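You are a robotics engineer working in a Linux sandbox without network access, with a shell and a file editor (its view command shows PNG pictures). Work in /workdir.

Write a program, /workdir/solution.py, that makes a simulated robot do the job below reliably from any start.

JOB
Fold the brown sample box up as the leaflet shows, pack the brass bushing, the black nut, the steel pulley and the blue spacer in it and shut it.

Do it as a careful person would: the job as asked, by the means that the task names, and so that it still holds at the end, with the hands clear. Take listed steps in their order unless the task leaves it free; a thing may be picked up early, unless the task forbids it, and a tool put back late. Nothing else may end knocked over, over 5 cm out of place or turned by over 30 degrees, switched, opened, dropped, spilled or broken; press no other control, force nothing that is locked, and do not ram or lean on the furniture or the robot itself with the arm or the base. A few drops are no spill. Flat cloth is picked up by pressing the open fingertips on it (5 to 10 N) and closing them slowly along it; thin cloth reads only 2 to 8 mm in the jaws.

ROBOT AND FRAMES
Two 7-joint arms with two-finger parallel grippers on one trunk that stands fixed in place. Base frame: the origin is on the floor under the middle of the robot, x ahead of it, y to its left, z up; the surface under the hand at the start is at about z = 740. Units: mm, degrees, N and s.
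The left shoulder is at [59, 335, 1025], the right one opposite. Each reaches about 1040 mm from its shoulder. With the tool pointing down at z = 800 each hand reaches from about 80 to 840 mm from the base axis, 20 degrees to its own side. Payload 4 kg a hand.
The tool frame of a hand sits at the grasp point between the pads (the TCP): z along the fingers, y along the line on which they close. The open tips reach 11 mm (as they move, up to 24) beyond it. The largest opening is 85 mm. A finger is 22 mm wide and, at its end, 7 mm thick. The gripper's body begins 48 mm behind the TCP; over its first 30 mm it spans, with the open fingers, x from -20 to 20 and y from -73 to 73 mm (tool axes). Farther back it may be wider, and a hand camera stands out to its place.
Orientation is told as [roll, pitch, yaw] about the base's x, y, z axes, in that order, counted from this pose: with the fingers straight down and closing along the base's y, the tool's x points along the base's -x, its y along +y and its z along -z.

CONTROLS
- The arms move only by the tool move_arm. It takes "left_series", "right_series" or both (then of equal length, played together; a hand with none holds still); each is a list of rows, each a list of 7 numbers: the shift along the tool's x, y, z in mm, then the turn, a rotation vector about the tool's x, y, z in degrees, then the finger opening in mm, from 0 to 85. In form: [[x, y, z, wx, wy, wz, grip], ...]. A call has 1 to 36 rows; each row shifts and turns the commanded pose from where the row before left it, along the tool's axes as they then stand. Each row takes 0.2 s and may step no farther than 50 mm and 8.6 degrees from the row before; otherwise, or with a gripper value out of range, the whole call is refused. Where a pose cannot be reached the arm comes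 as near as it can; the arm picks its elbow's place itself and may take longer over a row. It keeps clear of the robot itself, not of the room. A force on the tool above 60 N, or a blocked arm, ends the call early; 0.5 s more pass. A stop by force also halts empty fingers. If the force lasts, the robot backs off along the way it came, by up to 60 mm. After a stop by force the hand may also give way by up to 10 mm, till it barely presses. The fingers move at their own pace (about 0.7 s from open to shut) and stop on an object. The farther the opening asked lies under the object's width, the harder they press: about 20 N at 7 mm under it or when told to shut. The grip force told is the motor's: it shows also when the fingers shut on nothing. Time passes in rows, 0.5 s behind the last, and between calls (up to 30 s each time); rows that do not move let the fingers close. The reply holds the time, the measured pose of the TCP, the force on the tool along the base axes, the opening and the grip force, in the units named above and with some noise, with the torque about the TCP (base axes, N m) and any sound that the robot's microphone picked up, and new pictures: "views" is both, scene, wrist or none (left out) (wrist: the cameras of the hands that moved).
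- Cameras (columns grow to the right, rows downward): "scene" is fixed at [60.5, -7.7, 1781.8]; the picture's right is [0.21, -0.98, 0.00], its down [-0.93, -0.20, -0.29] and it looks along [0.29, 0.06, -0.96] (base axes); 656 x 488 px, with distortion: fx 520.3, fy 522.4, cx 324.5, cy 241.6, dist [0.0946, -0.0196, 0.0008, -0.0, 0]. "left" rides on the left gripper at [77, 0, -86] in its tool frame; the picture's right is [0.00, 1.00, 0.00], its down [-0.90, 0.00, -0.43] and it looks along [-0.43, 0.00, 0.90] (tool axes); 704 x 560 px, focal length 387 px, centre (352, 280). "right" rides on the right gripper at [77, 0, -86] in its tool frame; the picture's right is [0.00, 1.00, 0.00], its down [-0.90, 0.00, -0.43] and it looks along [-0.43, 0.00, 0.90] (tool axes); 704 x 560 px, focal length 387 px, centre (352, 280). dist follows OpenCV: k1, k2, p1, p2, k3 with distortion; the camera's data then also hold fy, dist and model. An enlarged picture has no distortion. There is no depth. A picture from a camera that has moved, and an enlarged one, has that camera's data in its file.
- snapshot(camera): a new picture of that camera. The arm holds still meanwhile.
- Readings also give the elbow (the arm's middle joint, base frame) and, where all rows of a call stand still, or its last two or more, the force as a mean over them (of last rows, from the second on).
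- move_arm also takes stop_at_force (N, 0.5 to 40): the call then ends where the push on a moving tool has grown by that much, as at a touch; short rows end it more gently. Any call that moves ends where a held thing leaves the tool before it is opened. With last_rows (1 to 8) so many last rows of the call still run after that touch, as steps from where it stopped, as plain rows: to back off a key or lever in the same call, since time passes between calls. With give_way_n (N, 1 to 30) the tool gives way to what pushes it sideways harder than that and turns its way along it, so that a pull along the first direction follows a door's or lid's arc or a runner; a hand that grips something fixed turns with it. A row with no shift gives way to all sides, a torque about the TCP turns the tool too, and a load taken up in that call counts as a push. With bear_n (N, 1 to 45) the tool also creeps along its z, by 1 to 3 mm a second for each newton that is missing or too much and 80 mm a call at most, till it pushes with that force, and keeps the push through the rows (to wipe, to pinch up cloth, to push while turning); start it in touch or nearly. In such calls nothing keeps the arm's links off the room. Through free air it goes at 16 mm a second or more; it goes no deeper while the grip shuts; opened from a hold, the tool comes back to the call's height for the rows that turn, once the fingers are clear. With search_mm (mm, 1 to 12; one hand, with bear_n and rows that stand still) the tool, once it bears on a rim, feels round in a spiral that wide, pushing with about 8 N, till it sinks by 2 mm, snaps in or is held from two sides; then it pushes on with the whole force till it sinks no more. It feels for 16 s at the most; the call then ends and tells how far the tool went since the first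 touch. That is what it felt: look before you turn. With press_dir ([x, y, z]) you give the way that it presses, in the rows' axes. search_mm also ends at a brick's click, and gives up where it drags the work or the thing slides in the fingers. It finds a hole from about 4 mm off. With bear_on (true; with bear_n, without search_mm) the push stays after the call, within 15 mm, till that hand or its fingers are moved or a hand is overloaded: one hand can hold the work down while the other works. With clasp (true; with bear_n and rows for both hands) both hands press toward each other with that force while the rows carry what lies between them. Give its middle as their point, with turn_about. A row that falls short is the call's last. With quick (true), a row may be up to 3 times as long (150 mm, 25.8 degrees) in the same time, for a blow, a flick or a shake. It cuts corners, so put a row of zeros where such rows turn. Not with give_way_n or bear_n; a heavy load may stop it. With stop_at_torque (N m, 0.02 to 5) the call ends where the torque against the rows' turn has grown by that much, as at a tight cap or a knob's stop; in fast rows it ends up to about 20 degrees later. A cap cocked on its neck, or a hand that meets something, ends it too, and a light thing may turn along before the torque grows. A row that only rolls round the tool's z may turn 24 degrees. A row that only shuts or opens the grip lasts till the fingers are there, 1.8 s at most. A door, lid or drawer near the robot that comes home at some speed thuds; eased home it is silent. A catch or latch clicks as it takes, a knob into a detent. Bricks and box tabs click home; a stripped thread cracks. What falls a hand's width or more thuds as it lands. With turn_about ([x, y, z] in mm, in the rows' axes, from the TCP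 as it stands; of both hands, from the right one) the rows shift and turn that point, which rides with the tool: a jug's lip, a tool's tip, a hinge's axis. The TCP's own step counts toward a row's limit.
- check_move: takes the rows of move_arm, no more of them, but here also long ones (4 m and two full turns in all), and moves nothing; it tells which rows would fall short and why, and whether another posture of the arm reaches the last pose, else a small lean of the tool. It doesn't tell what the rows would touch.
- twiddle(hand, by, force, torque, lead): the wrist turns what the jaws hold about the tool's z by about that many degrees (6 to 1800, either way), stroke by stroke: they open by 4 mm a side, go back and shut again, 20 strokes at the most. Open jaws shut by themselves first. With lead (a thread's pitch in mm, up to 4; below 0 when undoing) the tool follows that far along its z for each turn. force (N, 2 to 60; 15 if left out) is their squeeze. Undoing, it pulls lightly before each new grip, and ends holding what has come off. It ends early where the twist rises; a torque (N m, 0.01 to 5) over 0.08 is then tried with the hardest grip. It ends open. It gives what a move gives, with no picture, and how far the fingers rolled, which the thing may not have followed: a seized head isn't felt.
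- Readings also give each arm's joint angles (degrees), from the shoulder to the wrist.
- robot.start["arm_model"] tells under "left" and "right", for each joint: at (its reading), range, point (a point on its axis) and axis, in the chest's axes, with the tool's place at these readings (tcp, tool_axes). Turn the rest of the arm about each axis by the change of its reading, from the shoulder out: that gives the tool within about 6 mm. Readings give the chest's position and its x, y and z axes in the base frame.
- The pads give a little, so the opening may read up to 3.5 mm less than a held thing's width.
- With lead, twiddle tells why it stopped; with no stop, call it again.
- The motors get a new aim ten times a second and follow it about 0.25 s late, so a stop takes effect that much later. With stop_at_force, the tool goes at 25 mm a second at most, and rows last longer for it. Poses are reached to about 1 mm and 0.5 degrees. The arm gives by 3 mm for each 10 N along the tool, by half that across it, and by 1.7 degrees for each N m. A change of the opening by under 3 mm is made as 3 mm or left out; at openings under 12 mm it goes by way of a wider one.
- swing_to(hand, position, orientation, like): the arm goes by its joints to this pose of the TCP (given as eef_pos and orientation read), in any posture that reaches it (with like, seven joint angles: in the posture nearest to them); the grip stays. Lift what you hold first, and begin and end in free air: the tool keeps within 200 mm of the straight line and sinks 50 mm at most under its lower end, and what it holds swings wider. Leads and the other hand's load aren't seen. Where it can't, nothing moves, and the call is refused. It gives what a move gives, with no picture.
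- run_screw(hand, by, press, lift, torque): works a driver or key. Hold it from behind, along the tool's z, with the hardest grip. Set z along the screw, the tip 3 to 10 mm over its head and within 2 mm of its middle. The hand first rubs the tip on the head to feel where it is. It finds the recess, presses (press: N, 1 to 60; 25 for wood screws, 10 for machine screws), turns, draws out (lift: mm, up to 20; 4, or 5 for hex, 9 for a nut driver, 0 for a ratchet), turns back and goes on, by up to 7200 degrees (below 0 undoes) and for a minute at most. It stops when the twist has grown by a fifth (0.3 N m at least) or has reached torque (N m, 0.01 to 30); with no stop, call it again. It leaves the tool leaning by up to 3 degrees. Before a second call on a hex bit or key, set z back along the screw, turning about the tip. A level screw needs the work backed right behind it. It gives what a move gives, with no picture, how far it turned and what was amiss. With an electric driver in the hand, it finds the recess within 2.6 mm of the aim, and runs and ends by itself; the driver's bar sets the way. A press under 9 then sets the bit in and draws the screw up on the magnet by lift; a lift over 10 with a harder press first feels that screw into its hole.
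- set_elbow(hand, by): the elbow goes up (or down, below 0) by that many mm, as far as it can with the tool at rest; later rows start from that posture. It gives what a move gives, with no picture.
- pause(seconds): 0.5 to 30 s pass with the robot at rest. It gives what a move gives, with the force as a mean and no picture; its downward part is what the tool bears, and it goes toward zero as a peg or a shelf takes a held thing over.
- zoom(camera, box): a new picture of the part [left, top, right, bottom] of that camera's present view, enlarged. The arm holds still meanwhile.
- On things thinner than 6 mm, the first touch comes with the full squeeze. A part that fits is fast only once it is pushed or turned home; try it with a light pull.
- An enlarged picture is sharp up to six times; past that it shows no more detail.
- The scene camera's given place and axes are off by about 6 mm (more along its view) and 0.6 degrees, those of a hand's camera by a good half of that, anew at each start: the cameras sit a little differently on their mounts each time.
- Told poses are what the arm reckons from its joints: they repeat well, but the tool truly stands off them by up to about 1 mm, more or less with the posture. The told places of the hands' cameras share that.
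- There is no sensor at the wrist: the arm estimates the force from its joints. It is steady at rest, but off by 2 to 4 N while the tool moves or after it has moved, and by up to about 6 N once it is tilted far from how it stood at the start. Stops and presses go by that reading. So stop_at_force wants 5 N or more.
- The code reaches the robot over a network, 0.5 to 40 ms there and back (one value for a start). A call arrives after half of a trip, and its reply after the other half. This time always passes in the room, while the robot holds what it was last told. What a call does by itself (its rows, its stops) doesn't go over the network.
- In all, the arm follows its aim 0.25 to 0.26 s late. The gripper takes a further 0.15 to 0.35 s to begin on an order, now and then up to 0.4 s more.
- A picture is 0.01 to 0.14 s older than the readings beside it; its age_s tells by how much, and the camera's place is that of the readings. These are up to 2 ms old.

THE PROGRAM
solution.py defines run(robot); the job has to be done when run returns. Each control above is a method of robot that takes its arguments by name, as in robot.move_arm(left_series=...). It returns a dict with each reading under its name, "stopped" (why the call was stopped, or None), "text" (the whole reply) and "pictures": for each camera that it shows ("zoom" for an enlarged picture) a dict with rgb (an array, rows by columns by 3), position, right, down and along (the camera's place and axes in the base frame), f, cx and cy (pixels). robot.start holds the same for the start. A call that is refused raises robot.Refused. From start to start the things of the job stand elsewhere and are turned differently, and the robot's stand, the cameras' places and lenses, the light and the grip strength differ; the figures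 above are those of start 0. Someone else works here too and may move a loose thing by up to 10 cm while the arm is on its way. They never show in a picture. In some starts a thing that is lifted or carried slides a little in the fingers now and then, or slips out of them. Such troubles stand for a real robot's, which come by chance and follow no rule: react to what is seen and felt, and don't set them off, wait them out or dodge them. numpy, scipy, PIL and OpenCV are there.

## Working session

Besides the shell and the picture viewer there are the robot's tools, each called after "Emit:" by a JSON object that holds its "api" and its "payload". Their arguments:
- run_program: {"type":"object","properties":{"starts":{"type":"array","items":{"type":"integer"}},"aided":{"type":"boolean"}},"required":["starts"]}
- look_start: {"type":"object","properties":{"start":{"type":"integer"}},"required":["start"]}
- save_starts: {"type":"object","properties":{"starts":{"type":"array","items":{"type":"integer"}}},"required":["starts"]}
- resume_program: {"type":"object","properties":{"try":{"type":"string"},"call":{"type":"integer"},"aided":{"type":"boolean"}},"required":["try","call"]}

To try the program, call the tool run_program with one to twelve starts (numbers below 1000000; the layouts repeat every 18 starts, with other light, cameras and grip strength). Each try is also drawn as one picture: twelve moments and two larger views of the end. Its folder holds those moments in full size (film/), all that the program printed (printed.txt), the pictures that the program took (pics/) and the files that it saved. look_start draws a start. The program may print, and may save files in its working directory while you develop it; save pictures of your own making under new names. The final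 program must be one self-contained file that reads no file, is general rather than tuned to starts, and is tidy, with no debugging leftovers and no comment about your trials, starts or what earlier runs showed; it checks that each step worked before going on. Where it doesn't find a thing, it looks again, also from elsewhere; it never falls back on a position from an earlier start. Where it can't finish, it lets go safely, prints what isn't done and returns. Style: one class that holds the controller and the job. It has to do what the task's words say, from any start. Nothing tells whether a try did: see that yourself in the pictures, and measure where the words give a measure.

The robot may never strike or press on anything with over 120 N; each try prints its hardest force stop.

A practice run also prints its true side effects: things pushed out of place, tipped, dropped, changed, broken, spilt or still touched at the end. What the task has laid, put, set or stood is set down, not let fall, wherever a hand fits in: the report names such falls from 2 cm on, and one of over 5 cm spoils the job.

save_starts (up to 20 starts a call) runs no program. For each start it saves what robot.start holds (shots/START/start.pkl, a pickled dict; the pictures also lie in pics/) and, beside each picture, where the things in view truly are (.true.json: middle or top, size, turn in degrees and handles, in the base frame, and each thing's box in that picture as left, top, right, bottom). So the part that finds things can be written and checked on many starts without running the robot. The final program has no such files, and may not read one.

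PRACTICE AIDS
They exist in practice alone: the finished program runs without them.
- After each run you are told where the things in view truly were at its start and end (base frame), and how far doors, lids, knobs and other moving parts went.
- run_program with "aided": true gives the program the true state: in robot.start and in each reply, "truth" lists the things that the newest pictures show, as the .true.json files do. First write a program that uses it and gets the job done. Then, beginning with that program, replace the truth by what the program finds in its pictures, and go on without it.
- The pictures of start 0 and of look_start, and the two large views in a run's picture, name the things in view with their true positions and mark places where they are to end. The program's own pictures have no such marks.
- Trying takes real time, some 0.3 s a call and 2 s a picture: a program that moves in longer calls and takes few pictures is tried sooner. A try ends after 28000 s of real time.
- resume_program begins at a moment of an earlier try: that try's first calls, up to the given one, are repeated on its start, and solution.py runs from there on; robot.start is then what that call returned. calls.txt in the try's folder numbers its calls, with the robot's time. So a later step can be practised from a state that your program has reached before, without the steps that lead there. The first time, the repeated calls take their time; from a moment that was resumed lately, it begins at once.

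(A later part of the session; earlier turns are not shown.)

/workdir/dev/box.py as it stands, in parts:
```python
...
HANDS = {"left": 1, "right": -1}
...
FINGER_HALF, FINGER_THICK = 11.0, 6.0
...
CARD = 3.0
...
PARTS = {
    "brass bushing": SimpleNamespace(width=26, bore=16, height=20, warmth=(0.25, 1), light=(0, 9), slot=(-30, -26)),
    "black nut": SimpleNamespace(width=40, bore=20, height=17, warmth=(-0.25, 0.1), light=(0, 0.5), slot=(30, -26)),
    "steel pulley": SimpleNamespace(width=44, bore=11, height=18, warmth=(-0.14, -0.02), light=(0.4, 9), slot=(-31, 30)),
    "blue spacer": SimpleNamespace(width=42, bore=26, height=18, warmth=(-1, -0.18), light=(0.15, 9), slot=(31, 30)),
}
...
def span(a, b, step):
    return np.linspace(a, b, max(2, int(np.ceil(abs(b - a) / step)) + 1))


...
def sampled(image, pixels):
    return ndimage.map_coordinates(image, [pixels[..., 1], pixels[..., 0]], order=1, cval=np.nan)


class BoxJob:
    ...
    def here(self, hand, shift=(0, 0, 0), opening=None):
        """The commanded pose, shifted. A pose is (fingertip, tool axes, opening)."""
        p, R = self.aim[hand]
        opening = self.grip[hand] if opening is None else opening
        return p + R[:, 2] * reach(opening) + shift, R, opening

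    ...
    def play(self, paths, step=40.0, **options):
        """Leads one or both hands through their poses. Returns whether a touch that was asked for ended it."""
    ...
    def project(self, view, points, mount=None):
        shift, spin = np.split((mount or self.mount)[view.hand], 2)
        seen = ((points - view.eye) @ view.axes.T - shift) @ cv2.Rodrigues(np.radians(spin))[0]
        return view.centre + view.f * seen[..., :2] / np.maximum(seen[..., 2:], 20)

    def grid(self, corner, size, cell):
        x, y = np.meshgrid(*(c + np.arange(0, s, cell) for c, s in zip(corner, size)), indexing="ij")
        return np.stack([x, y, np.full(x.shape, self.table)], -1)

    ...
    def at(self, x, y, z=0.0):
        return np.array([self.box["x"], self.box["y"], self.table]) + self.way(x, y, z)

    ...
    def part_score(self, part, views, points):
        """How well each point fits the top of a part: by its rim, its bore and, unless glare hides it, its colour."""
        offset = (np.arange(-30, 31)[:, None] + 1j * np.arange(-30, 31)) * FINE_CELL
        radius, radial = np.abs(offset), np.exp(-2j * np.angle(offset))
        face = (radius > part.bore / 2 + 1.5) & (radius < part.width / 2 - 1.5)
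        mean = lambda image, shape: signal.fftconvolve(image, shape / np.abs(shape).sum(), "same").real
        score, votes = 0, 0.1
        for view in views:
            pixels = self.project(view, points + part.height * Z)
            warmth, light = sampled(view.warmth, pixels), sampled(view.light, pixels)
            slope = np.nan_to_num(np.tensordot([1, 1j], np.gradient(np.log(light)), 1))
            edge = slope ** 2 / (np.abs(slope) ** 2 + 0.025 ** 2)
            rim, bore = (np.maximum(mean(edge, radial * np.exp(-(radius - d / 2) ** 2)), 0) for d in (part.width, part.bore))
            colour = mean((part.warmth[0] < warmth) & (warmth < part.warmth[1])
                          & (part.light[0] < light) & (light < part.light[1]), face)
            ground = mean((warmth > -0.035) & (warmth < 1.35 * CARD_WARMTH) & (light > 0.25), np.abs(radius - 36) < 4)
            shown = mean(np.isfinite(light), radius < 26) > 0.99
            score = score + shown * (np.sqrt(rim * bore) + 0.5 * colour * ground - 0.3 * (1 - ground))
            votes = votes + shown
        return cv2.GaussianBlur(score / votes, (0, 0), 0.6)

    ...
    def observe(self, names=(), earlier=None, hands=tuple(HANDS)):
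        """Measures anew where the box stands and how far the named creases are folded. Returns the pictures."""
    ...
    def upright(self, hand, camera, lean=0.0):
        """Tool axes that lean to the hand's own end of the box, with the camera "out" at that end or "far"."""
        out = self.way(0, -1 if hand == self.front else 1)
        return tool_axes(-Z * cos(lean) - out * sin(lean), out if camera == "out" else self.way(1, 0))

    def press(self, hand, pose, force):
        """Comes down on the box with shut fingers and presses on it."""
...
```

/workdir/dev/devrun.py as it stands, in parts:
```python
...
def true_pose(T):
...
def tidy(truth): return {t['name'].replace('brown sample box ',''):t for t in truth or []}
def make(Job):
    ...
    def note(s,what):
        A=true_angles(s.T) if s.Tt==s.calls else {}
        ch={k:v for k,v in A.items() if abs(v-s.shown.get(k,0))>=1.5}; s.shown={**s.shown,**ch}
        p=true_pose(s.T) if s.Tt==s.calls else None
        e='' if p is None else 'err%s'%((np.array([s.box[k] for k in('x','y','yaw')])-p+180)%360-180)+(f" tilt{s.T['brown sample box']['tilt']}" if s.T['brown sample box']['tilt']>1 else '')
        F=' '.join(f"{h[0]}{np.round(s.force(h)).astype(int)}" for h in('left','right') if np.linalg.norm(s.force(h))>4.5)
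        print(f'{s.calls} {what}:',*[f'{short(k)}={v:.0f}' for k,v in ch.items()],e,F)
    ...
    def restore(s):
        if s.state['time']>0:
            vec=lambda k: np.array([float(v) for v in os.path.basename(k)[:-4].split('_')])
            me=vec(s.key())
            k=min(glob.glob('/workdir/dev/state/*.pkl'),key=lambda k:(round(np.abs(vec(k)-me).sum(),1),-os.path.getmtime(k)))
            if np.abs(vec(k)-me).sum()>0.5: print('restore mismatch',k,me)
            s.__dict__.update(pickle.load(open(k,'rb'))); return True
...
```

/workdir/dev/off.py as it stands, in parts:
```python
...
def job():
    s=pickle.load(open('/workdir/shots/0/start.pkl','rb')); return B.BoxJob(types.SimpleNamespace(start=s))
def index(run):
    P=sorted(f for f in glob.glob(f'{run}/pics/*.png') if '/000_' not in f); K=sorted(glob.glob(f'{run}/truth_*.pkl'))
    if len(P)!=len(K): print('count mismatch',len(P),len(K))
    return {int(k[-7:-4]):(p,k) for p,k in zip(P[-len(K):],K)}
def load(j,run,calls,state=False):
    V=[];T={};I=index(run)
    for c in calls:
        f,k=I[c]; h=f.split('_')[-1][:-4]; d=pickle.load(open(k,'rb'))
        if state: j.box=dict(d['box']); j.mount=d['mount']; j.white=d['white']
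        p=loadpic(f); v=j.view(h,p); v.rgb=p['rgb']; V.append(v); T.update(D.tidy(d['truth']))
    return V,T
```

View /workdir/pics/a.png

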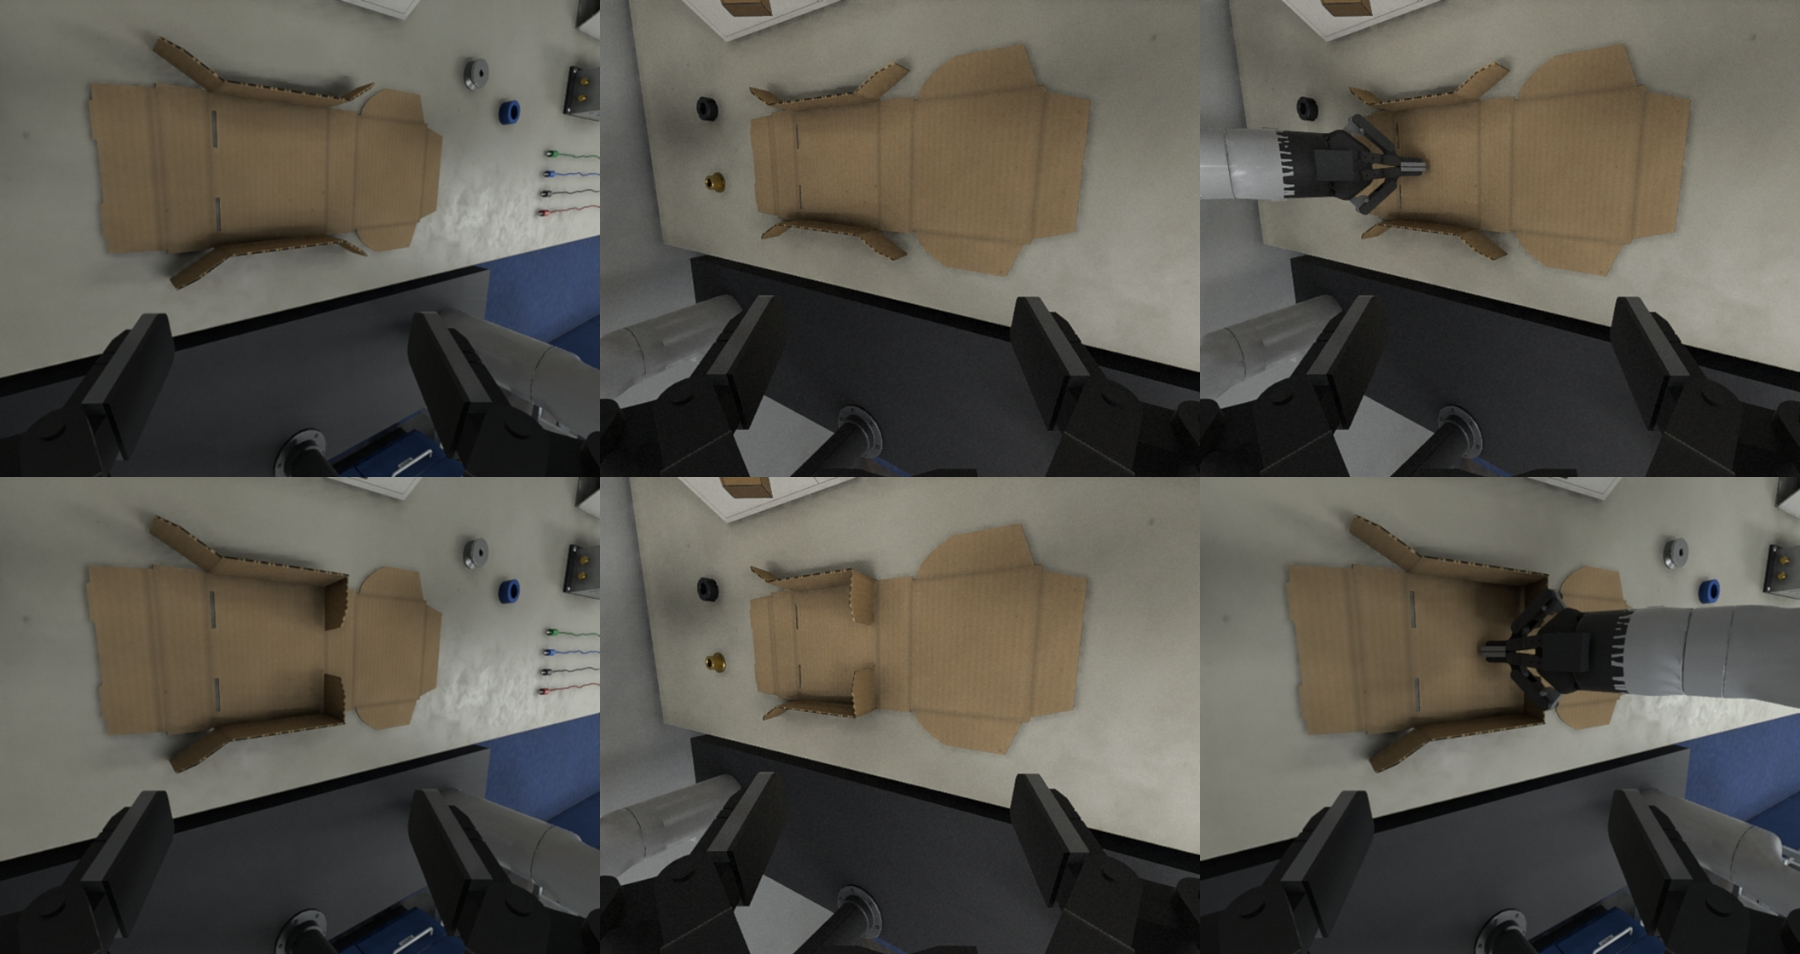

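```bash
cd /workdir; ls runs/057_start9/pics/*.png | head -14 | xargs -n1 basename | tr '\n' ' '; python - <<'E'
import cv2,numpy as np,pickle,glob,sys
sys.path.insert(0,'dev')
import devrun
r='runs/057_start9/'
for f in sorted(glob.glob(r+'truth_*.pkl'))[:12]:
    d=pickle.load(open(f,'rb')); T=devrun.tidy(d['truth'])
    print(f[-7:-4],{k:v['centre'] for k,v in T.items() if k in('black nut','blue spacer','brass bushing','steel pulley')})
fs=sorted(f for f in glob.glob(r+'pics/*.png') if '/000_' not in f)[:9]
ims=[cv2.resize(cv2.imread(f),(600,477)) for f in fs]
cv2.imwrite('pics/a.png',np.vstack([np.hstack(ims[k:k+3]) for k in (0,3,6)]))
E
```

```text
000_left.png 000_right.png 000_scene.png 007_left.png 008_right.png 014_left.png 015_right.png 022_left.png 023_right.png 027_left.png 030_left.png 043_left.png 046_left.png 047_right.png 005 {'brass bushing': [448.0, 400.0, 750.0], 'black nut': [613.0, 204.0, 748.0], 'steel pulley': [462.0, -340.0, 749.0], 'blue spacer': [394.0, -164.0, 749.0]}
006 {'brass bushing': [448.0, 400.0, 750.0], 'black nut': [613.0, 204.0, 748.0], 'steel pulley': [462.0, -340.0, 749.0], 'blue spacer': [394.0, -164.0, 749.0]}
011 {'brass bushing': [448.0, 400.0, 750.0], 'black nut': [613.0, 204.0, 748.0], 'steel pulley': [462.0, -340.0, 749.0], 'blue spacer': [394.0, -164.0, 749.0]}
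012 {'brass bushing': [448.0, 400.0, 750.0], 'black nut': [613.0, 204.0, 748.0], 'steel pulley': [462.0, -340.0, 749.0], 'blue spacer': [394.0, -164.0, 749.0]}
017 {'brass bushing': [448.0, 400.0, 750.0], 'black nut': [613.0, 204.0, 748.0], 'steel pulley': [462.0, -340.0, 749.0], 'blue spacer': [394.0, -164.0, 749.0]}
018 {'brass bushing': [448.0, 400.0, 750.0], 'black nut': [613.0, 204.0, 748.0], 'steel pulley': [462.0, -340.0, 749.0], 'blue spacer': [394.0, -164.0, 749.0]}
021 {'brass bushing': [448.0, 400.0, 750.0], 'black nut': [613.0, 204.0, 748.0], 'steel pulley': [462.0, -340.0, 749.0], 'blue spacer': [394.0, -164.0, 749.0]}
023 {'brass bushing': [448.0, 400.0, 750.0], 'black nut': [613.0, 204.0, 748.0], 'steel pulley': [462.0, -340.0, 749.0], 'blue spacer': [394.0, -164.0, 749.0]}
033 {'brass bushing': [448.0, 400.0, 750.0], 'black nut': [656.0, 296.0, 748.0], 'steel pulley': [462.0, -340.0, 749.0], 'blue spacer': [394.0, -164.0, 749.0]}
036 {'brass bushing': [448.0, 400.0, 750.0], 'black nut': [656.0, 296.0, 748.0], 'steel pulley': [462.0, -340.0, 749.0], 'blue spacer': [394.0, -164.0, 749.0]}
037 {'brass bushing': [448.0, 400.0, 750.0], 'black nut': [656.0, 296.0, 748.0], 'steel pulley': [462.0, -340.0, 749.0], 'blue spacer': [394.0, -164.0, 749.0]}
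040 {'brass bushing': [448.0, 400.0, 750.0], 'black nut': [656.0, 296.0, 748.0], 'steel pulley': [462.0, -340.0, 749.0], 'blue spacer': [394.0, -164.0, 749.0]}
```

View /workdir/pics/a.png

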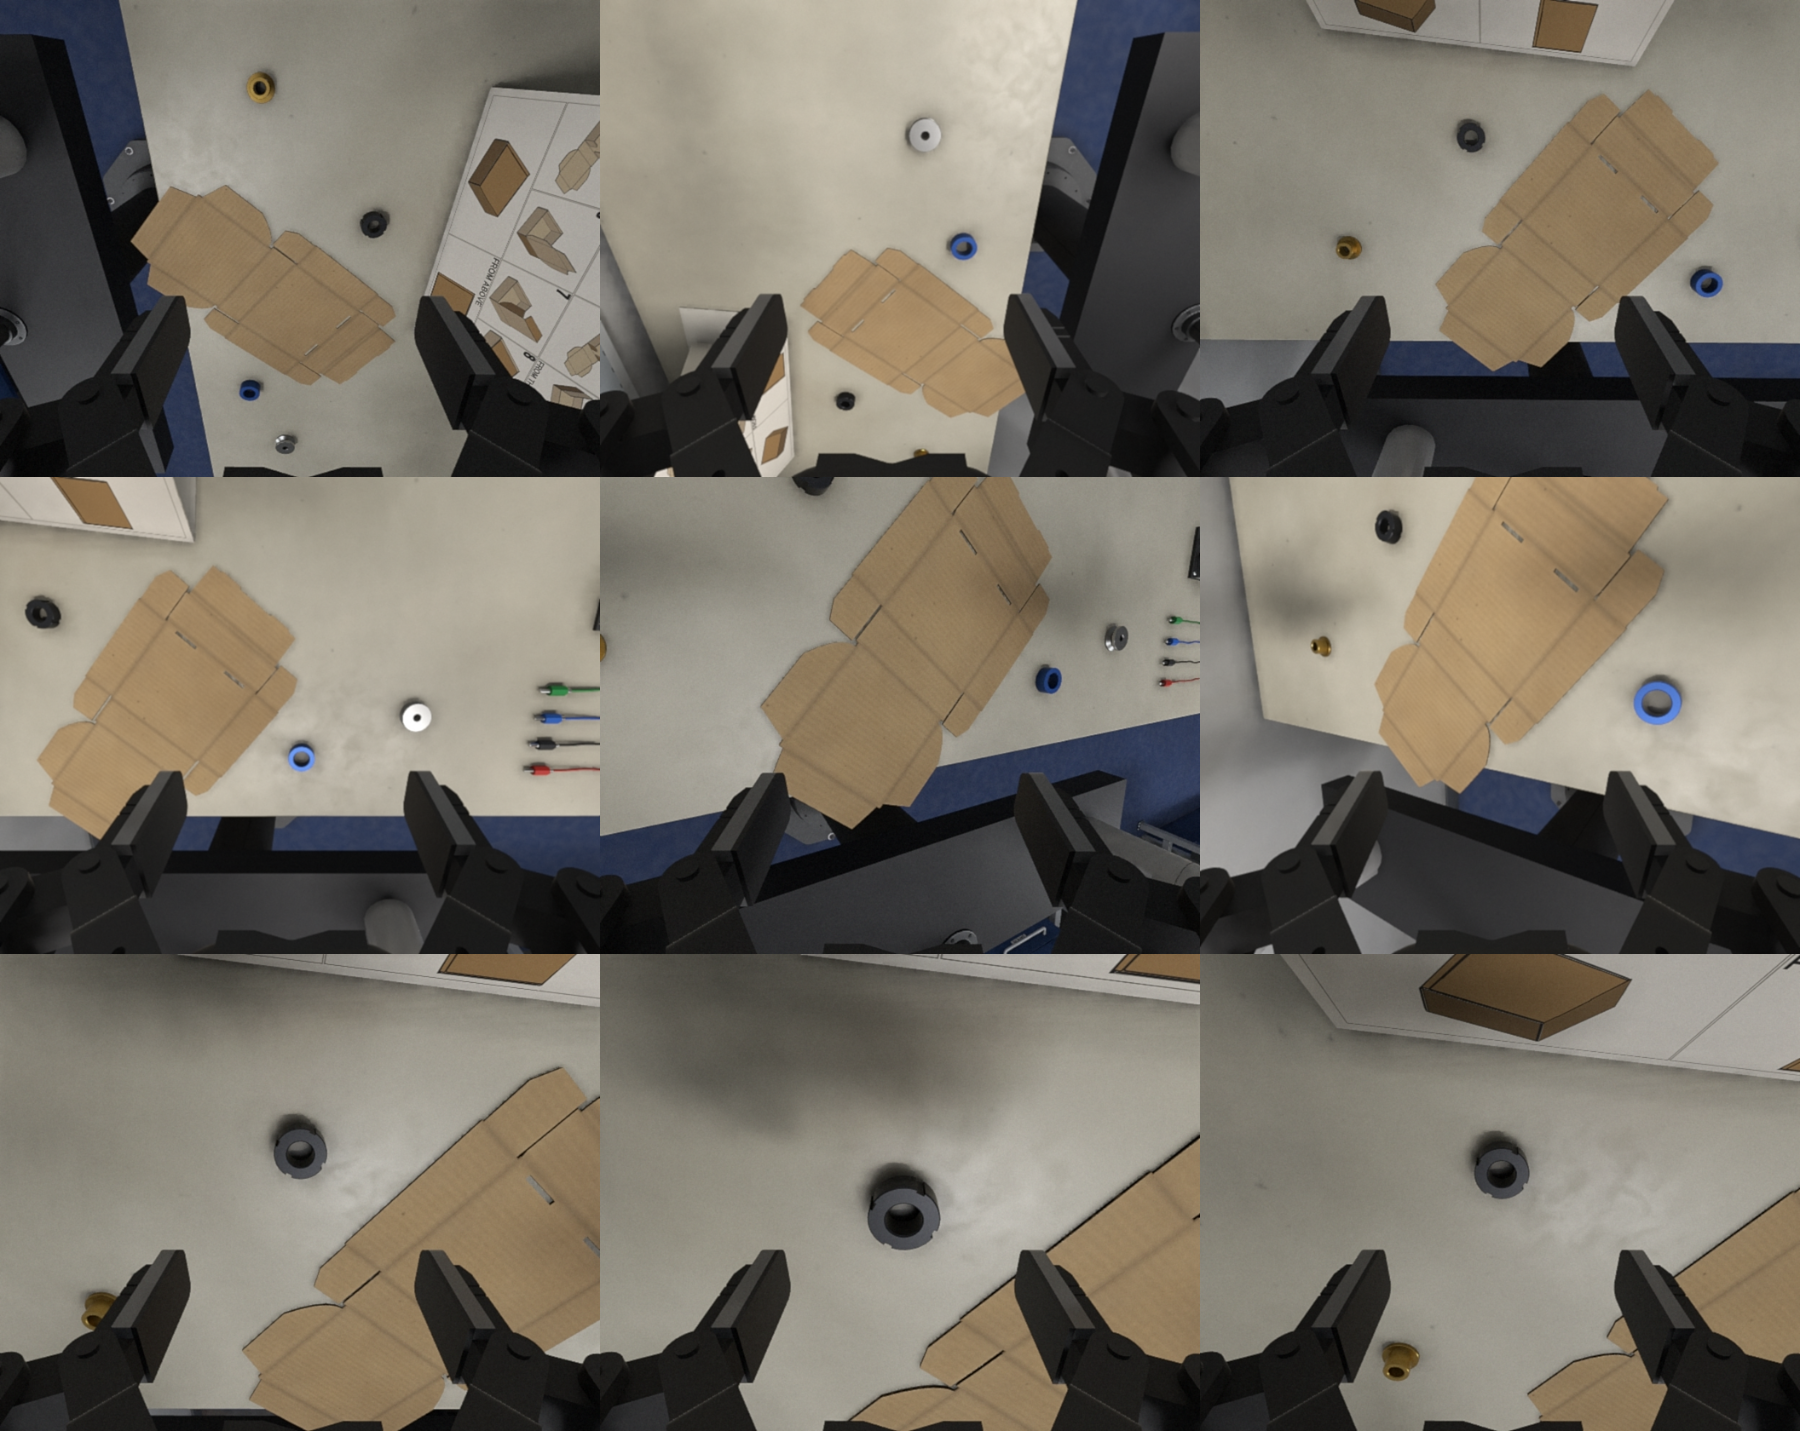

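```bash
cd /workdir; python - <<'E'
import cv2,numpy as np,pickle,glob,sys,json
sys.path.insert(0,'dev')
import devrun
r='runs/057_start9/'
out=[]
for f,c,pts in (('027_left',21,[(613,204),(625.5,205)]),('030_left',23,[(613,204),(624.5,202.5)]),('043_left',33,[(656,296),(659.5,293.5)])):
    im=cv2.imread(r+'pics/'+f+'.png'); j=json.load(open(r+'pics/'+f+'.json'))
    print({k:j[k] for k in j if k in('position','age_s')})
    T=devrun.tidy(pickle.load(open(r+f'truth_{c:03d}.pkl','rb'))['truth']); print(T['black nut'])
    im=cv2.resize(im,None,fx=3,fy=3)
    A=np.array([j['right'],j['down'],j['along']]); 
    for p,col in zip(pts,((0,255,0),(0,0,255))):
        s=A@(np.array([*p,757])-j['position']); u=np.array([j['cx'],j['cy']])+j['f']*s[:2]/s[2]
        cv2.circle(im,np.int32(u*3+1).tolist(),4,col,-1)
    u=np.int32(u*3); out.append(im[u[1]-250:u[1]+250,u[0]-250:u[0]+250])
cv2.imwrite('pics/a.png',np.hstack(out))
E
sed -n 18,27p runs/057_start9/calls.txt
```

```text
{'position': [691.7, 203.1, 987.8], 'age_s': 0.107}
{'name': 'black nut', 'centre': [613.0, 204.0, 748.0], 'size': [40.0, 40.0, 17.0], 'yaw': 17.0, 'tilt': 0, 'foot_top_z': [740.0, 757.0]}
{'position': [702.9, 205.0, 910.0], 'age_s': 0.104}
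{'name': 'black nut', 'centre': [613.0, 204.0, 748.0], 'size': [40.0, 40.0, 17.0], 'yaw': 17.0, 'tilt': 0, 'foot_top_z': [740.0, 757.0]}
{'position': [745.1, 295.9, 974.0], 'age_s': 0.115}
{'name': 'black nut', 'centre': [656.0, 296.0, 748.0], 'size': [40.0, 40.0, 17.0], 'yaw': 16.0, 'tilt': 0, 'foot_top_z': [740.0, 757.0]}
18 47.0 s snapshot
19 50.3 s move_arm
20 53.3 s swing_to
21 53.3 s snapshot
22 55.3 s move_arm
23 55.3 s snapshot
24 56.7 s move_arm
25 58.2 s move_arm
26 60.4 s move_arm
27 61.3 s move_arm
```

View /workdir/pics/a.png

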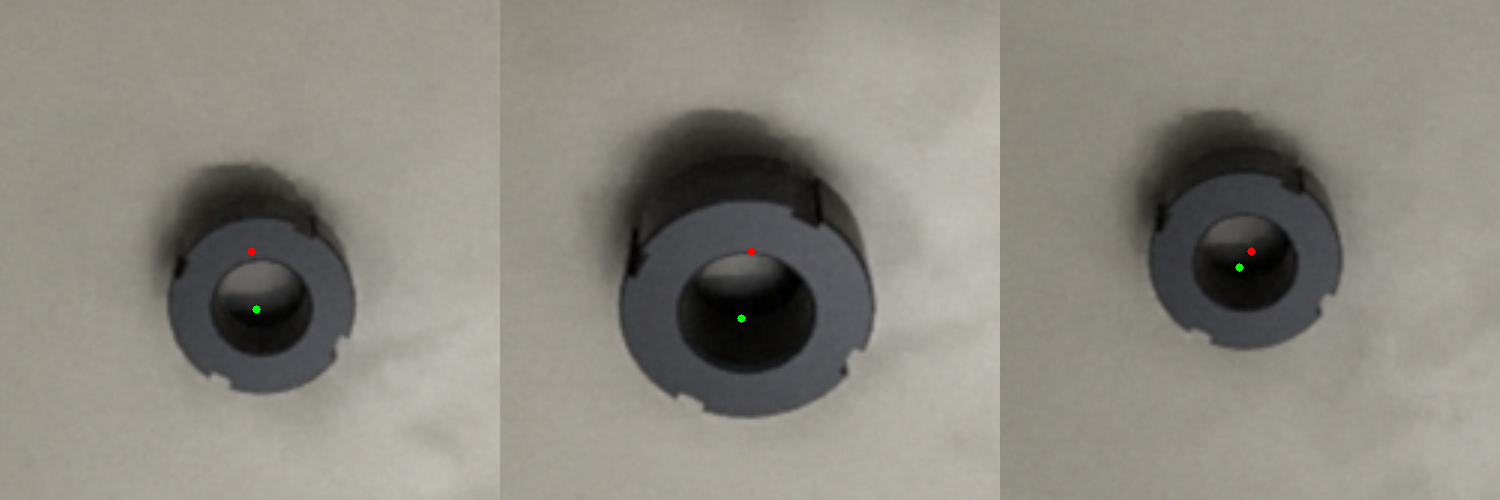

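```bash
cd /workdir; cat dev/off.py; cat dev/t6.py | head -40
```

```text
import sys; sys.path.insert(0,'/workdir/dev')
import box as B, devrun as D, pickle, json, numpy as np, time, cv2, types, glob, os
from lib import loadpic
np.set_printoptions(precision=1,suppress=True,linewidth=200)
def job():
    s=pickle.load(open('/workdir/shots/0/start.pkl','rb')); return B.BoxJob(types.SimpleNamespace(start=s))
def index(run):
    P=sorted(f for f in glob.glob(f'{run}/pics/*.png') if '/000_' not in f); K=sorted(glob.glob(f'{run}/truth_*.pkl'))
    if len(P)!=len(K): print('count mismatch',len(P),len(K))
    return {int(k[-7:-4]):(p,k) for p,k in zip(P[-len(K):],K)}
def load(j,run,calls,state=False):
    V=[];T={};I=index(run)
    for c in calls:
        f,k=I[c]; h=f.split('_')[-1][:-4]; d=pickle.load(open(k,'rb'))
        if state: j.box=dict(d['box']); j.mount=d['mount']; j.white=d['white']
        p=loadpic(f); v=j.view(h,p); v.rgb=p['rgb']; V.append(v); T.update(D.tidy(d['truth']))
    return V,T
from off import *
lo=[];hi=[]
for i in map(int,sys.argv[1:]):
    s=pickle.load(open(f'/workdir/shots/{i}/start.pkl','rb')); j=B.BoxJob(types.SimpleNamespace(start=s)); T={}
    for c in('scene','left','right'): T.update(D.tidy(json.load(open(f'/workdir/shots/{i}/pics/000_{c}.true.json'))['things']))
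    V=[j.view(h,s['pictures'][h]) for h in B.HANDS]
    F=j.find_parts(V)
    for n in B.PARTS:
        if n in F and n in T and np.linalg.norm(F[n]-T[n]['centre'][:2])<12: lo.append(j.last_score[n])
        else: hi.append((j.last_score[n],i,n[-4:]))
print(np.sort(lo)[:8]*100,sorted(hi)[::-1][:8])
```

```bash
cd /workdir/dev; cat > t10.py <<'E'
from off import *
from scipy import signal
j=job(); out=[]
for c in (21,23,33):
    V,T=load(j,'/workdir/runs/057_start9',[c],True); v=V[0]; part=B.PARTS['black nut']; t=np.array(T['black nut']['centre'][:2])
    points=j.grid(t-90,(180,180),1.5)
    offset = (np.arange(-30, 31)[:, None] + 1j * np.arange(-30, 31)) * 1.5
    radius, radial = np.abs(offset), np.exp(-2j * np.angle(offset))
    face = (radius > part.bore / 2 + 1.5) & (radius < part.width / 2 - 1.5)
    mean = lambda image, shape: signal.fftconvolve(image, shape / np.abs(shape).sum(), "same").real
    px=j.project(v,points+17*B.Z); warmth,light=B.sampled(v.warmth,px),B.sampled(v.light,px)
    slope = np.nan_to_num(np.tensordot([1, 1j], np.gradient(np.log(light)), 1))
    edge = slope ** 2 / (np.abs(slope) ** 2 + 0.025 ** 2)
    rim, bore = (np.maximum(mean(edge, radial * np.exp(-(radius - d / 2) ** 2)), 0) for d in (part.width, part.bore))
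    colour = mean((part.warmth[0] < warmth) & (warmth < part.warmth[1]) & (part.light[0] < light) & (light < part.light[1]), face)
    ground = mean((warmth > -0.035) & (warmth < 1.35 * .17) & (light > 0.25), np.abs(radius - 36) < 4)
    sc=j.part_score(part,V,points)
    for k in range(56,72,1): print(c,k,*[f'{a[k,58:62].max():.2f}' for a in (rim,bore,colour,ground,sc)],f'{warmth[k+9,60]:.2f} {light[k+9,60]:.2f}') if k%2==0 else 0
    out.append(np.hstack([np.nan_to_num(light),np.nan_to_num(warmth)*2+.5,np.abs(edge),rim,bore,sc/1.3]))
cv2.imwrite('/workdir/pics/a.png',cv2.resize(np.vstack(out).clip(0,1)*255,None,fx=2.4,fy=2.4))
E
python t10.py
```

```text
21 56 0.22 0.24 0.30 1.00 0.33 -0.02 0.69
21 58 0.31 0.23 0.37 1.00 0.37 -0.02 0.72
21 60 0.65 0.51 0.43 1.00 0.67 -0.08 0.47
21 62 0.70 0.66 0.52 1.00 0.78 -0.09 0.49
21 64 0.60 0.31 0.66 1.00 0.66 -0.09 0.48
21 66 0.65 0.25 0.80 1.00 0.70 -0.00 0.23
21 68 0.72 0.49 0.82 1.00 0.86 0.03 0.21
21 70 0.55 0.39 0.69 1.00 0.72 0.02 0.34
23 56 0.24 0.13 0.30 0.96 0.27 -0.05 0.38
23 58 0.27 0.22 0.25 1.00 0.30 -0.03 0.74
23 60 0.55 0.59 0.25 1.00 0.55 -0.08 0.56
23 62 0.66 0.73 0.33 1.00 0.69 -0.08 0.58
23 64 0.39 0.35 0.52 1.00 0.55 -0.09 0.58
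23 66 0.58 0.35 0.72 1.00 0.70 -0.04 0.21
23 68 0.67 0.42 0.80 1.00 0.79 0.02 0.16
23 70 0.63 0.28 0.75 1.00 0.68 0.04 0.17
33 56 0.19 0.24 0.36 0.99 0.34 -0.02 0.49
33 58 0.25 0.24 0.43 1.00 0.39 -0.02 0.58
33 60 0.58 0.49 0.55 1.00 0.69 -0.06 0.42
33 62 0.69 0.75 0.69 1.00 0.87 -0.09 0.46
33 64 0.55 0.39 0.79 1.00 0.74 -0.09 0.44
33 66 0.62 0.29 0.85 1.00 0.72 -0.02 0.20
33 68 0.72 0.37 0.86 1.00 0.83 0.03 0.18
33 70 0.63 0.25 0.81 1.00 0.73 0.04 0.28[ WARN:0@0.865] global loadsave.cpp:1063 imwrite_ Unsupported depth image for selected encoder is fallbacked to CV_8U.
```

View /workdir/pics/a.png

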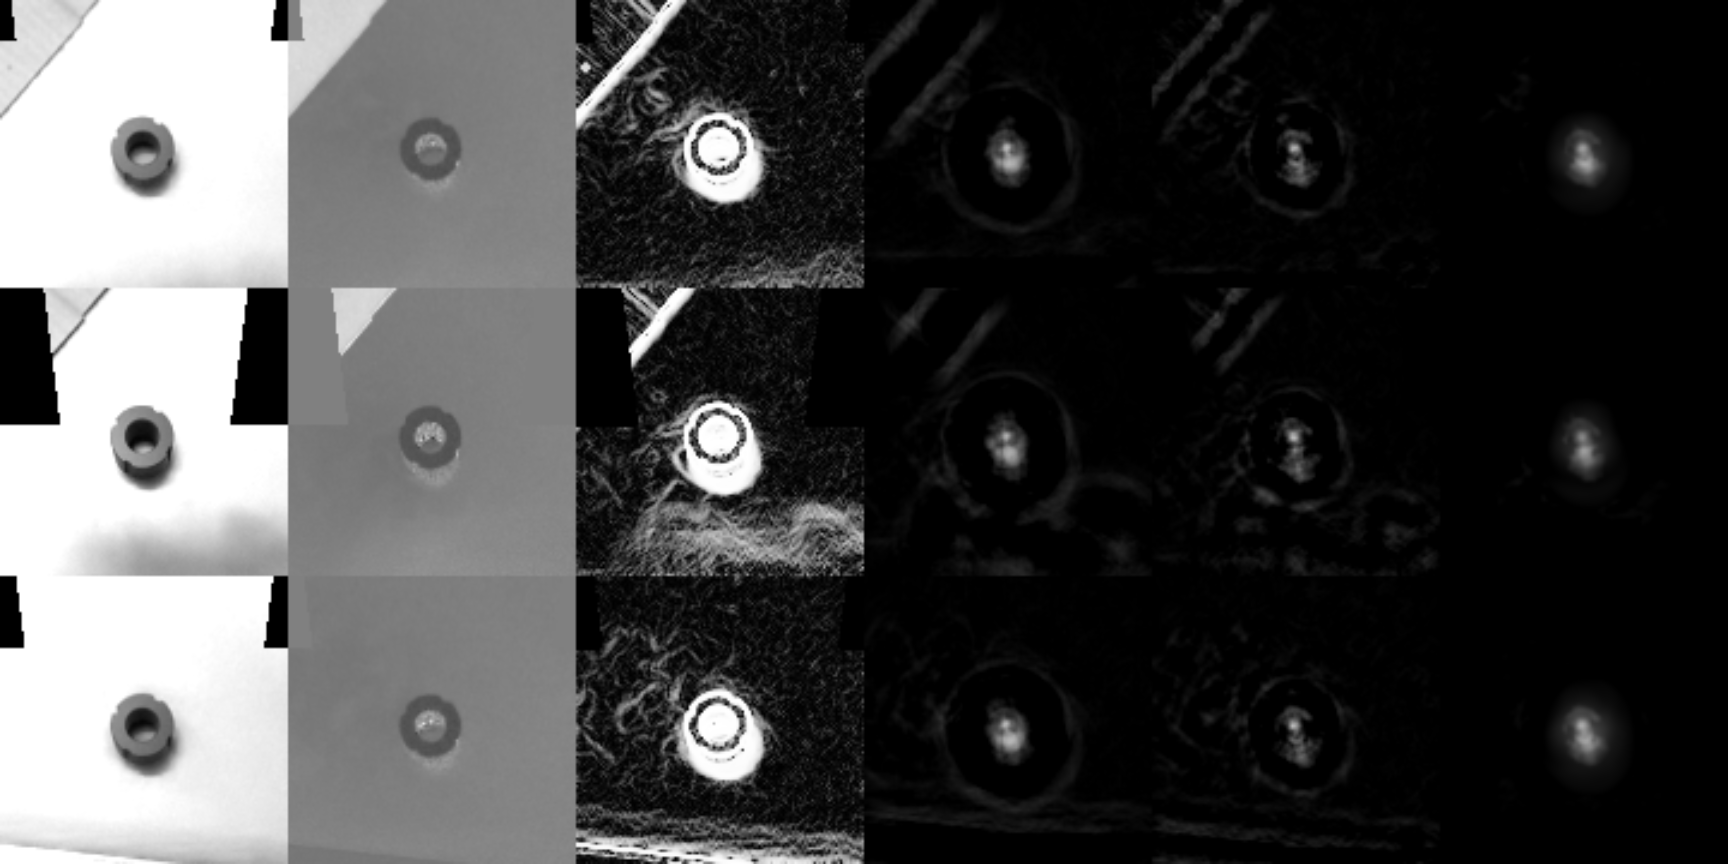

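```bash
cd /workdir/dev; cat > t11.py <<'E'
# regression: part detection on every stored close/station picture with truth
from off import *
from scipy import signal
import itertools
j=job(); rows=[]
offset = (np.arange(-30, 31)[:, None] + 1j * np.arange(-30, 31)) * 1.5
radius, radial = np.abs(offset), np.exp(-2j * np.angle(offset))
mean = lambda image, shape: signal.fftconvolve(image, shape / np.abs(shape).sum(), "same").real
for run in sorted(glob.glob('/workdir/runs/05[6-9]_*')+glob.glob('/workdir/runs/06*')):
    I=index(run)
    for c in I:
        V,T=load(j,run,[c],True); v=V[0]
        for n,part in B.PARTS.items():
            if n not in T: continue
            t=np.array(T[n]['centre'][:2]); 
            if T[n]['centre'][2]>756: continue
            d=np.linalg.norm(v.eye-T[n]['centre'])
            if d>290: continue
            points=j.grid(t-66,(132,132),1.5)
            px=j.project(v,points+part.height*B.Z); warmth,light=B.sampled(v.warmth,px),B.sampled(v.light,px)
            if mean(np.isfinite(light),radius<32)[44,44]<0.99: continue
            rows.append((run[-11:],c,n,d,T[n]['centre'][2],warmth,light))
pickle.dump(rows,open('/tmp/rows.pkl','wb')); print(len(rows))
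E
time python t11.py; cat > t12.py <<'E'
from off import *
from scipy import signal
rows=pickle.load(open('/tmp/rows.pkl','rb'))
offset = (np.arange(-30, 31)[:, None] + 1j * np.arange(-30, 31)) * 1.5
radius, radial = np.abs(offset), np.exp(-2j * np.angle(offset))
mean = lambda image, shape: signal.fftconvolve(image, shape / np.abs(shape).sum(), "same").real
D_=np.hypot(*(np.indices((88,88))-44))*1.5
for flat,nl in ((0,.5),(0,.7),(.3,.7),(.5,.7)):
  R={n:[] for n in B.PARTS}
  for run,c,n,d,z,warmth,light in rows:
    part=B.PARTS[n]; hi=nl if 'nut' in n else part.light[1]
    face = (radius > part.bore / 2 + 1.5) & (radius < part.width / 2 - 1.5)
    slope = np.nan_to_num(np.tensordot([1, 1j], np.gradient(np.log(light)), 1))
    edge = slope ** 2 / (np.abs(slope) ** 2 + 0.025 ** 2)
    rim, bore = (np.maximum(mean(edge, radial * np.exp(-(radius - d / 2) ** 2)), 0) for d in (part.width, part.bore))
    colour = mean((part.warmth[0] < warmth) & (warmth < part.warmth[1]) & (part.light[0] < light) & (light < hi), face)
    ground = mean((warmth > -0.035) & (warmth < 1.35 * .17) & (light > 0.25), np.abs(radius - 36) < 4)
    sm=mean(np.abs(edge),face)
    sc=cv2.GaussianBlur(np.sqrt(rim*bore)*(1+flat*(1-2*sm))+.5*colour*ground-.3*(1-ground),(0,0),.6)/1.1
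    k=np.unravel_index(sc.argmax(),sc.shape)
    R[n].append((D_[k],sc.max(),sc[D_<5].max()-sc[D_>8].max(),run,c,z))
  print(flat,nl)
  for n,r in R.items():
    a=np.array([x[:3] for x in r]); print('  ',n,len(r),'err',np.sort(a[:,0])[-4:],'score',np.sort(a[:,1])[:4]*100,'margin',np.sort(a[:,2])[:4]*100,[x[3:] for x in sorted(r,key=lambda x:x[2])[:2]])
E
python t12.py
```

```text
count mismatch 30 29
count mismatch 30 29
count mismatch 30 29
count mismatch 30 29
count mismatch 30 29
count mismatch 30 29
count mismatch 30 29
count mismatch 30 29
count mismatch 30 29
count mismatch 30 29
count mismatch 30 29
count mismatch 30 29
count mismatch 30 29
count mismatch 30 29
count mismatch 30 29
count mismatch 30 29
count mismatch 30 29
count mismatch 30 29
count mismatch 30 29
count mismatch 30 29
count mismatch 30 29
count mismatch 30 29
count mismatch 30 29
count mismatch 30 29
count mismatch 30 29
count mismatch 30 29
count mismatch 30 29Traceback (most recent call last):
  File "/workdir/dev/t11.py", line 12, in <module>
    V,T=load(j,run,[c],True); v=V[0]
        ~~~~^^^^^^^^^^^^^^^^
  File "/workdir/dev/off.py", line 16, in load
    p=loadpic(f); v=j.view(h,p); v.rgb=p['rgb']; V.append(v); T.update(D.tidy(d['truth']))
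                    ~~~~~~^^^^^
  File "/workdir/dev/box.py", line 285, in view
    self.white[hand] = self.table_colour(view, rgb)
                       ~~~~~~~~~~~~~~~~~^^^^^^^^^^^
  File "/workdir/dev/box.py", line 306, in table_colour
    pixels = self.project(view, self.grid((300, -480), (300, 960), 6))
  File "/workdir/dev/box.py", line 316, in project
    shift, spin = np.split((mount or self.mount)[view.hand], 2)
                           ~~~~~~~~~~~~~~~~~~~~~^^^^^^^^^^^
KeyError: 'scene'

real	0m1.637s
user	0m1.526s
sys	0m0.188s
Traceback (most recent call last):
  File "/workdir/dev/t12.py", line 3, in <module>
    rows=pickle.load(open('/tmp/rows.pkl','rb'))
                     ~~~~^^^^^^^^^^^^^^^^^^^^^^
FileNotFoundError: [Errno 2] No such file or directory: '/tmp/rows.pkl'
```

```bash
cd /workdir/dev; sed -i "s#glob.glob('/workdir/runs/05\[6-9\]_\*')#glob.glob('/workdir/runs/05[7-9]_*')#" t11.py; time python t11.py | tail -3; python t12.py
```

```text
95
0 0.5
   brass bushing 23 err [4.2 4.5 4.5 4.5] score [68.9 70.5 71.9 74. ] margin [13.8 13.9 14.2 17.2] [('057_start13', 437, 753.0), ('/057_start8', 464, 753.0)]
   black nut 34 err [10.5 10.5 10.5 12. ] score [46.5 63.2 66.6 68. ] margin [-10.6  -6.7  -3.5  -0.6] [('/057_start9', 23, 748.0), ('/057_start9', 21, 748.0)]
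   steel pulley 21 err [2.1 2.1 2.1 3.4] score [92.8 93.3 97.4 98.6] margin [43.9 54.  57.5 57.6] [('/057_start9', 52, 749.0), ('/057_start8', 462, 752.0)]
   blue spacer 17 err [2.1 2.1 2.1 2.1] score [94.  95.4 95.6 96.1] margin [14.9 17.7 18.3 19.9] [('/057_start2', 556, 749.0), ('/057_start8', 438, 749.0)]
0 0.7
   brass bushing 23 err [4.2 4.5 4.5 4.5] score [68.9 70.5 71.9 74. ] margin [13.8 13.9 14.2 17.2] [('057_start13', 437, 753.0), ('/057_start8', 464, 753.0)]
   black nut 34 err [3.4 3.4 3.4 4.2] score [63.2 66.6 68.  69.5] margin [6.  6.5 6.8 8.6] [('/057_start8', 33, 748.0), ('/057_start8', 21, 748.0)]
   steel pulley 21 err [2.1 2.1 2.1 3.4] score [92.8 93.3 97.4 98.6] margin [43.9 54.  57.5 57.6] [('/057_start9', 52, 749.0), ('/057_start8', 462, 752.0)]
   blue spacer 17 err [2.1 2.1 2.1 2.1] score [94.  95.4 95.6 96.1] margin [14.9 17.7 18.3 19.9] [('/057_start2', 556, 749.0), ('/057_start8', 438, 749.0)]
0.3 0.7
   brass bushing 23 err [4.5 5.4 6.  6. ] score [56.9 57.2 58.4 58.5] margin [ 6.5  8.   8.3 13.9] [('057_start13', 437, 753.0), ('/057_start8', 364, 750.0)]
   black nut 34 err [3.4 3.4 3.4 4.2] score [58.  58.4 61.  64.7] margin [14.1 15.4 16.1 16.3] [('057_start13', 21, 748.0), ('/057_start8', 33, 748.0)]
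   steel pulley 21 err [2.1 2.1 2.1 3.4] score [ 90.7  94.4  99.2 102.7] margin [44.6 57.3 61.5 64.1] [('/057_start9', 52, 749.0), ('/057_start8', 462, 752.0)]
   blue spacer 17 err [1.5 2.1 2.1 2.1] score [94.4 94.8 94.9 95.2] margin [26.8 28.9 29.  29. ] [('/057_start2', 556, 749.0), ('/057_start9', 42, 749.0)]
0.5 0.7
   brass bushing 23 err [5.4 6.  6.  6. ] score [47.9 49.5 49.7 50.4] margin [1.7 3.8 4.8 6.5] [('057_start13', 437, 753.0), ('/057_start8', 364, 750.0)]
   black nut 34 err [3.4 3.4 3.4 4.2] score [53.  54.9 56.3 61.4] margin [18.8 18.9 19.8 21. ] [('057_start13', 447, 748.0), ('057_start13', 21, 748.0)]
   steel pulley 21 err [2.1 2.1 2.1 3.4] score [ 89.3  95.2  97.5 103.6] margin [45.  59.5 63.9 67.9] [('/057_start9', 52, 749.0), ('/057_start8', 462, 752.0)]
   blue spacer 17 err [1.5 2.1 2.1 2.1] score [94.8 95.1 95.5 96. ] margin [34.8 36.  36.2 36.5] [('/057_start2', 556, 749.0), ('/057_start9', 42, 749.0)]
real	0m9.892s
user	0m8.508s
sys	0m0.618s
```

```bash
cd /workdir/dev; python t6.py $(seq 0 37); cp box.py box_v2.py; python - <<'E'
s=open('box.py').read()
s=s.replace('warmth=(-0.25, 0.1), light=(0, 0.5)','warmth=(-0.25, -0.03), light=(0, 0.7)')
s=s.replace('''            score = score + shown * (np.sqrt(rim * bore) + 0.5 * colour * ground - 0.3 * (1 - ground))
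''','''            shape = np.sqrt(rim * bore) * (1.25 - 0.35 * mean(np.abs(edge), face))
            score = score + shown * (shape + 0.5 * colour * ground - 0.3 * (1 - ground))
''')
s=s.replace("by its rim, its bore and, unless glare hides it, its colour","by its rim, its bore, the plain face between and its colour")
open('box.py','w').write(s)
s=open('t12.py').read()
s=s.replace("for flat,nl in ((0,.5),(0,.7),(.3,.7),(.5,.7)):","for flat,nl in ((0,.7),):").replace("(1+flat*(1-2*sm))","(1.25-.35*sm)")
open('t12.py','w').write(s)
E
python t6.py $(seq 0 37); python t12.py
```

```text
[67. 85. 85. 93. 94. 94. 95. 96.] [(0.65, 33, ' nut'), (0.64, 8, 'hing'), (0.62, 31, 'lley'), (0.58, 12, 'lley'), (0.54, 13, 'lley'), (0.53, 7, 'acer'), (0.52, 22, 'lley'), (0.51, 15, 'lley')]
[64. 87. 89. 91. 91. 93. 93. 94.] [(0.63, 31, 'lley'), (0.63, 8, 'hing'), (0.6, 12, 'lley'), (0.55, 13, 'lley'), (0.54, 22, 'lley'), (0.52, 15, 'lley'), (0.52, 7, 'acer'), (0.49, 11, 'hing')]
0 0.7
   brass bushing 23 err [4.5 4.5 4.7 6. ] score [65.  66.7 67.2 69. ] margin [11.5 12.  12.6 17.1] [('057_start13', 437, 753.0), ('/057_start8', 464, 753.0)]
   black nut 34 err [3.4 3.4 3.4 4.2] score [60.7 63.1 64.7 68.8] margin [26.6 29.7 29.8 30.9] [('/057_start8', 462, 751.0), ('/057_start8', 464, 751.0)]
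   steel pulley 21 err [2.1 2.1 2.1 3.4] score [ 97.  100.  104.6 106.2] margin [46.5 59.  63.1 65.6] [('/057_start9', 52, 749.0), ('/057_start8', 462, 752.0)]
   blue spacer 17 err [1.5 2.1 2.1 2.1] score [98.6 98.6 99.  99.3] margin [22.5 24.9 25.2 25.3] [('/057_start2', 556, 749.0), ('/057_start8', 438, 749.0)]
```

```bash
cd /workdir; python - <<'E'
import glob,pickle,re,sys,numpy as np
sys.path.insert(0,'dev'); import devrun as D
np.set_printoptions(precision=1,suppress=True)
for run in sorted(glob.glob('runs/057*')+glob.glob('runs/046*')+glob.glob('runs/047*')+glob.glob('runs/049*')):
    txt=open(run+'/printed.txt').read(); K={int(k[-7:-4]):k for k in glob.glob(run+'/truth_*.pkl')}
    print(run,re.search(r'edge.*?\[',txt)[0] if 'edge' in txt else '')
    for m in re.finditer(r'== sliding the blank @(\d+)',txt):
        c=int(m[1]); ks=sorted(k for k in K if k>=c)
        if len(ks)<4: continue
        P=[D.true_pose(D.tidy(pickle.load(open(K[k],'rb'))['truth'])) for k in (ks[0],ks[3])]; b=pickle.load(open(K[ks[3]],'rb'))['box']
        print('  ',c,P[0],'->',P[1],'aim',np.array([b[k] for k in('x','y','yaw')]))
E
```

```text
runs/046_start13 
runs/046_start16 
runs/046_start3 
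runs/046_start5 
runs/047_start3 edge 244.0 far 680.0 site {'x': 430.0, 'y': -40.0, 'yaw': np.float64(0.0)}: err[
runs/049_start3 edge 244.0 far 680.0 site 430.0 [
runs/057_start13 edge 196.0 far 544.0 site 342.0 [
   75 [380.3 198.8 181.5] -> [359.3  78.2 180.2] aim [342.  40. 180.]
   94 [359.3  78.2 180.2] -> [347.7  48.3 180.3] aim [342.  40. 180.]
   256 [356.2  48.1 181.5] -> [346.4  41.6 180.5] aim [342.  40. 180.]
runs/057_start2 edge 196.0 far 548.0 site 346.0 [
   56 [401.5 -33.  172.2] -> [367.6  21.8 176.5] aim [346.  40. 180.]
   94 [367.6  21.8 176.5] -> [355.4  33.6 178.2] aim [346.  40. 180.]
   159 [365.4  31.6 178.2] -> [353.7  36.3 179. ] aim [346.  40. 180.]
   199 [364.3  34.8 179.3] -> [352.6  37.6 179.7] aim [346.  40. 180.]
   294 [361.2  38.7 179.2] -> [351.3  38.5 179.5] aim [346.  40. 180.]
runs/057_start8 edge 244.0 far 592.0 site 390.0 [
   37 [383.2 -41.  167.9] -> [393.3  18.6 174.5] aim [390.  40. 180.]
   57 [393.3  18.6 174.5] -> [393.4  35.3 177.5] aim [390.  40. 180.]
runs/057_start9 edge 292.0 far 704.0 site 462.0 [
   56 [495.1  18.2  49.2] -> [490.  -19.7  26.4] aim [462. -40.   0.]
   95 [490.  -19.7  26.4] -> [485.9 -31.4  16. ] aim [462. -40.   0.]
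   114 [485.9 -31.4  16. ] -> [481.1 -36.   10.5] aim [462. -40.  -0.]
   133 [481.1 -36.   10.5] -> [477.  -37.3   7.5] aim [462. -40.  -0.]
   153 [477.  -37.3   7.5] -> [474.3 -38.3   5.5] aim [462. -40.  -0.]
   173 [474.3 -38.3   5.5] -> [472.1 -38.9   4.4] aim [462. -40.   0.]
```

```bash
cd /workdir; cat > solution.py <<'E'
import sys; sys.path.insert(0,'/workdir/dev')
import box, devrun, numpy as np
from box import *
def run(robot):
    s=devrun.make(box.BoxJob)(robot); s.restore()
    sign=-1
    for lean,force,opening,cam,dt in ((0,10,0,'far',2),(10,20,0,'far',2),(10,10,0,'out',2),(0,10,40,'far',2),(10,10,0,'far',5)):
        start=dict(s.box); path=[{**start,'yaw':start['yaw']+sign*a} for a in span(0,20,dt)]
        poses={h:[] for h in HANDS}
        for s.box in path:
            for h,y in ((s.front,-30),(s.back,190)):
                R=s.upright(h,cam,lean)
                poses[h].append((s.at(0,y,CARD)-R[:,0]*FINGER_HALF*(cam=='out'),R,opening))
        s.box=start
        s.press(s.front,poses[s.front][0],force); s.press(s.back,poses[s.back][0],force)
        sunk={h:s.here(h)[0]-poses[h][0][0] for h in HANDS}
        s.box=path[-1]
        s.play({h:[(t+sunk[h],R,o) for t,R,o in poses[h]] for h in HANDS},step=20)
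        s.note('end')
        s.play({h:[s.here(h,Z*20)] for h in HANDS},step=5)
        s.observe()
        print('RESULT',lean,force,opening,cam,dt,np.array([s.box[k]-start[k] for k in('x','y','yaw')]))
        sign=-sign
E
```

```text
(no output)
```

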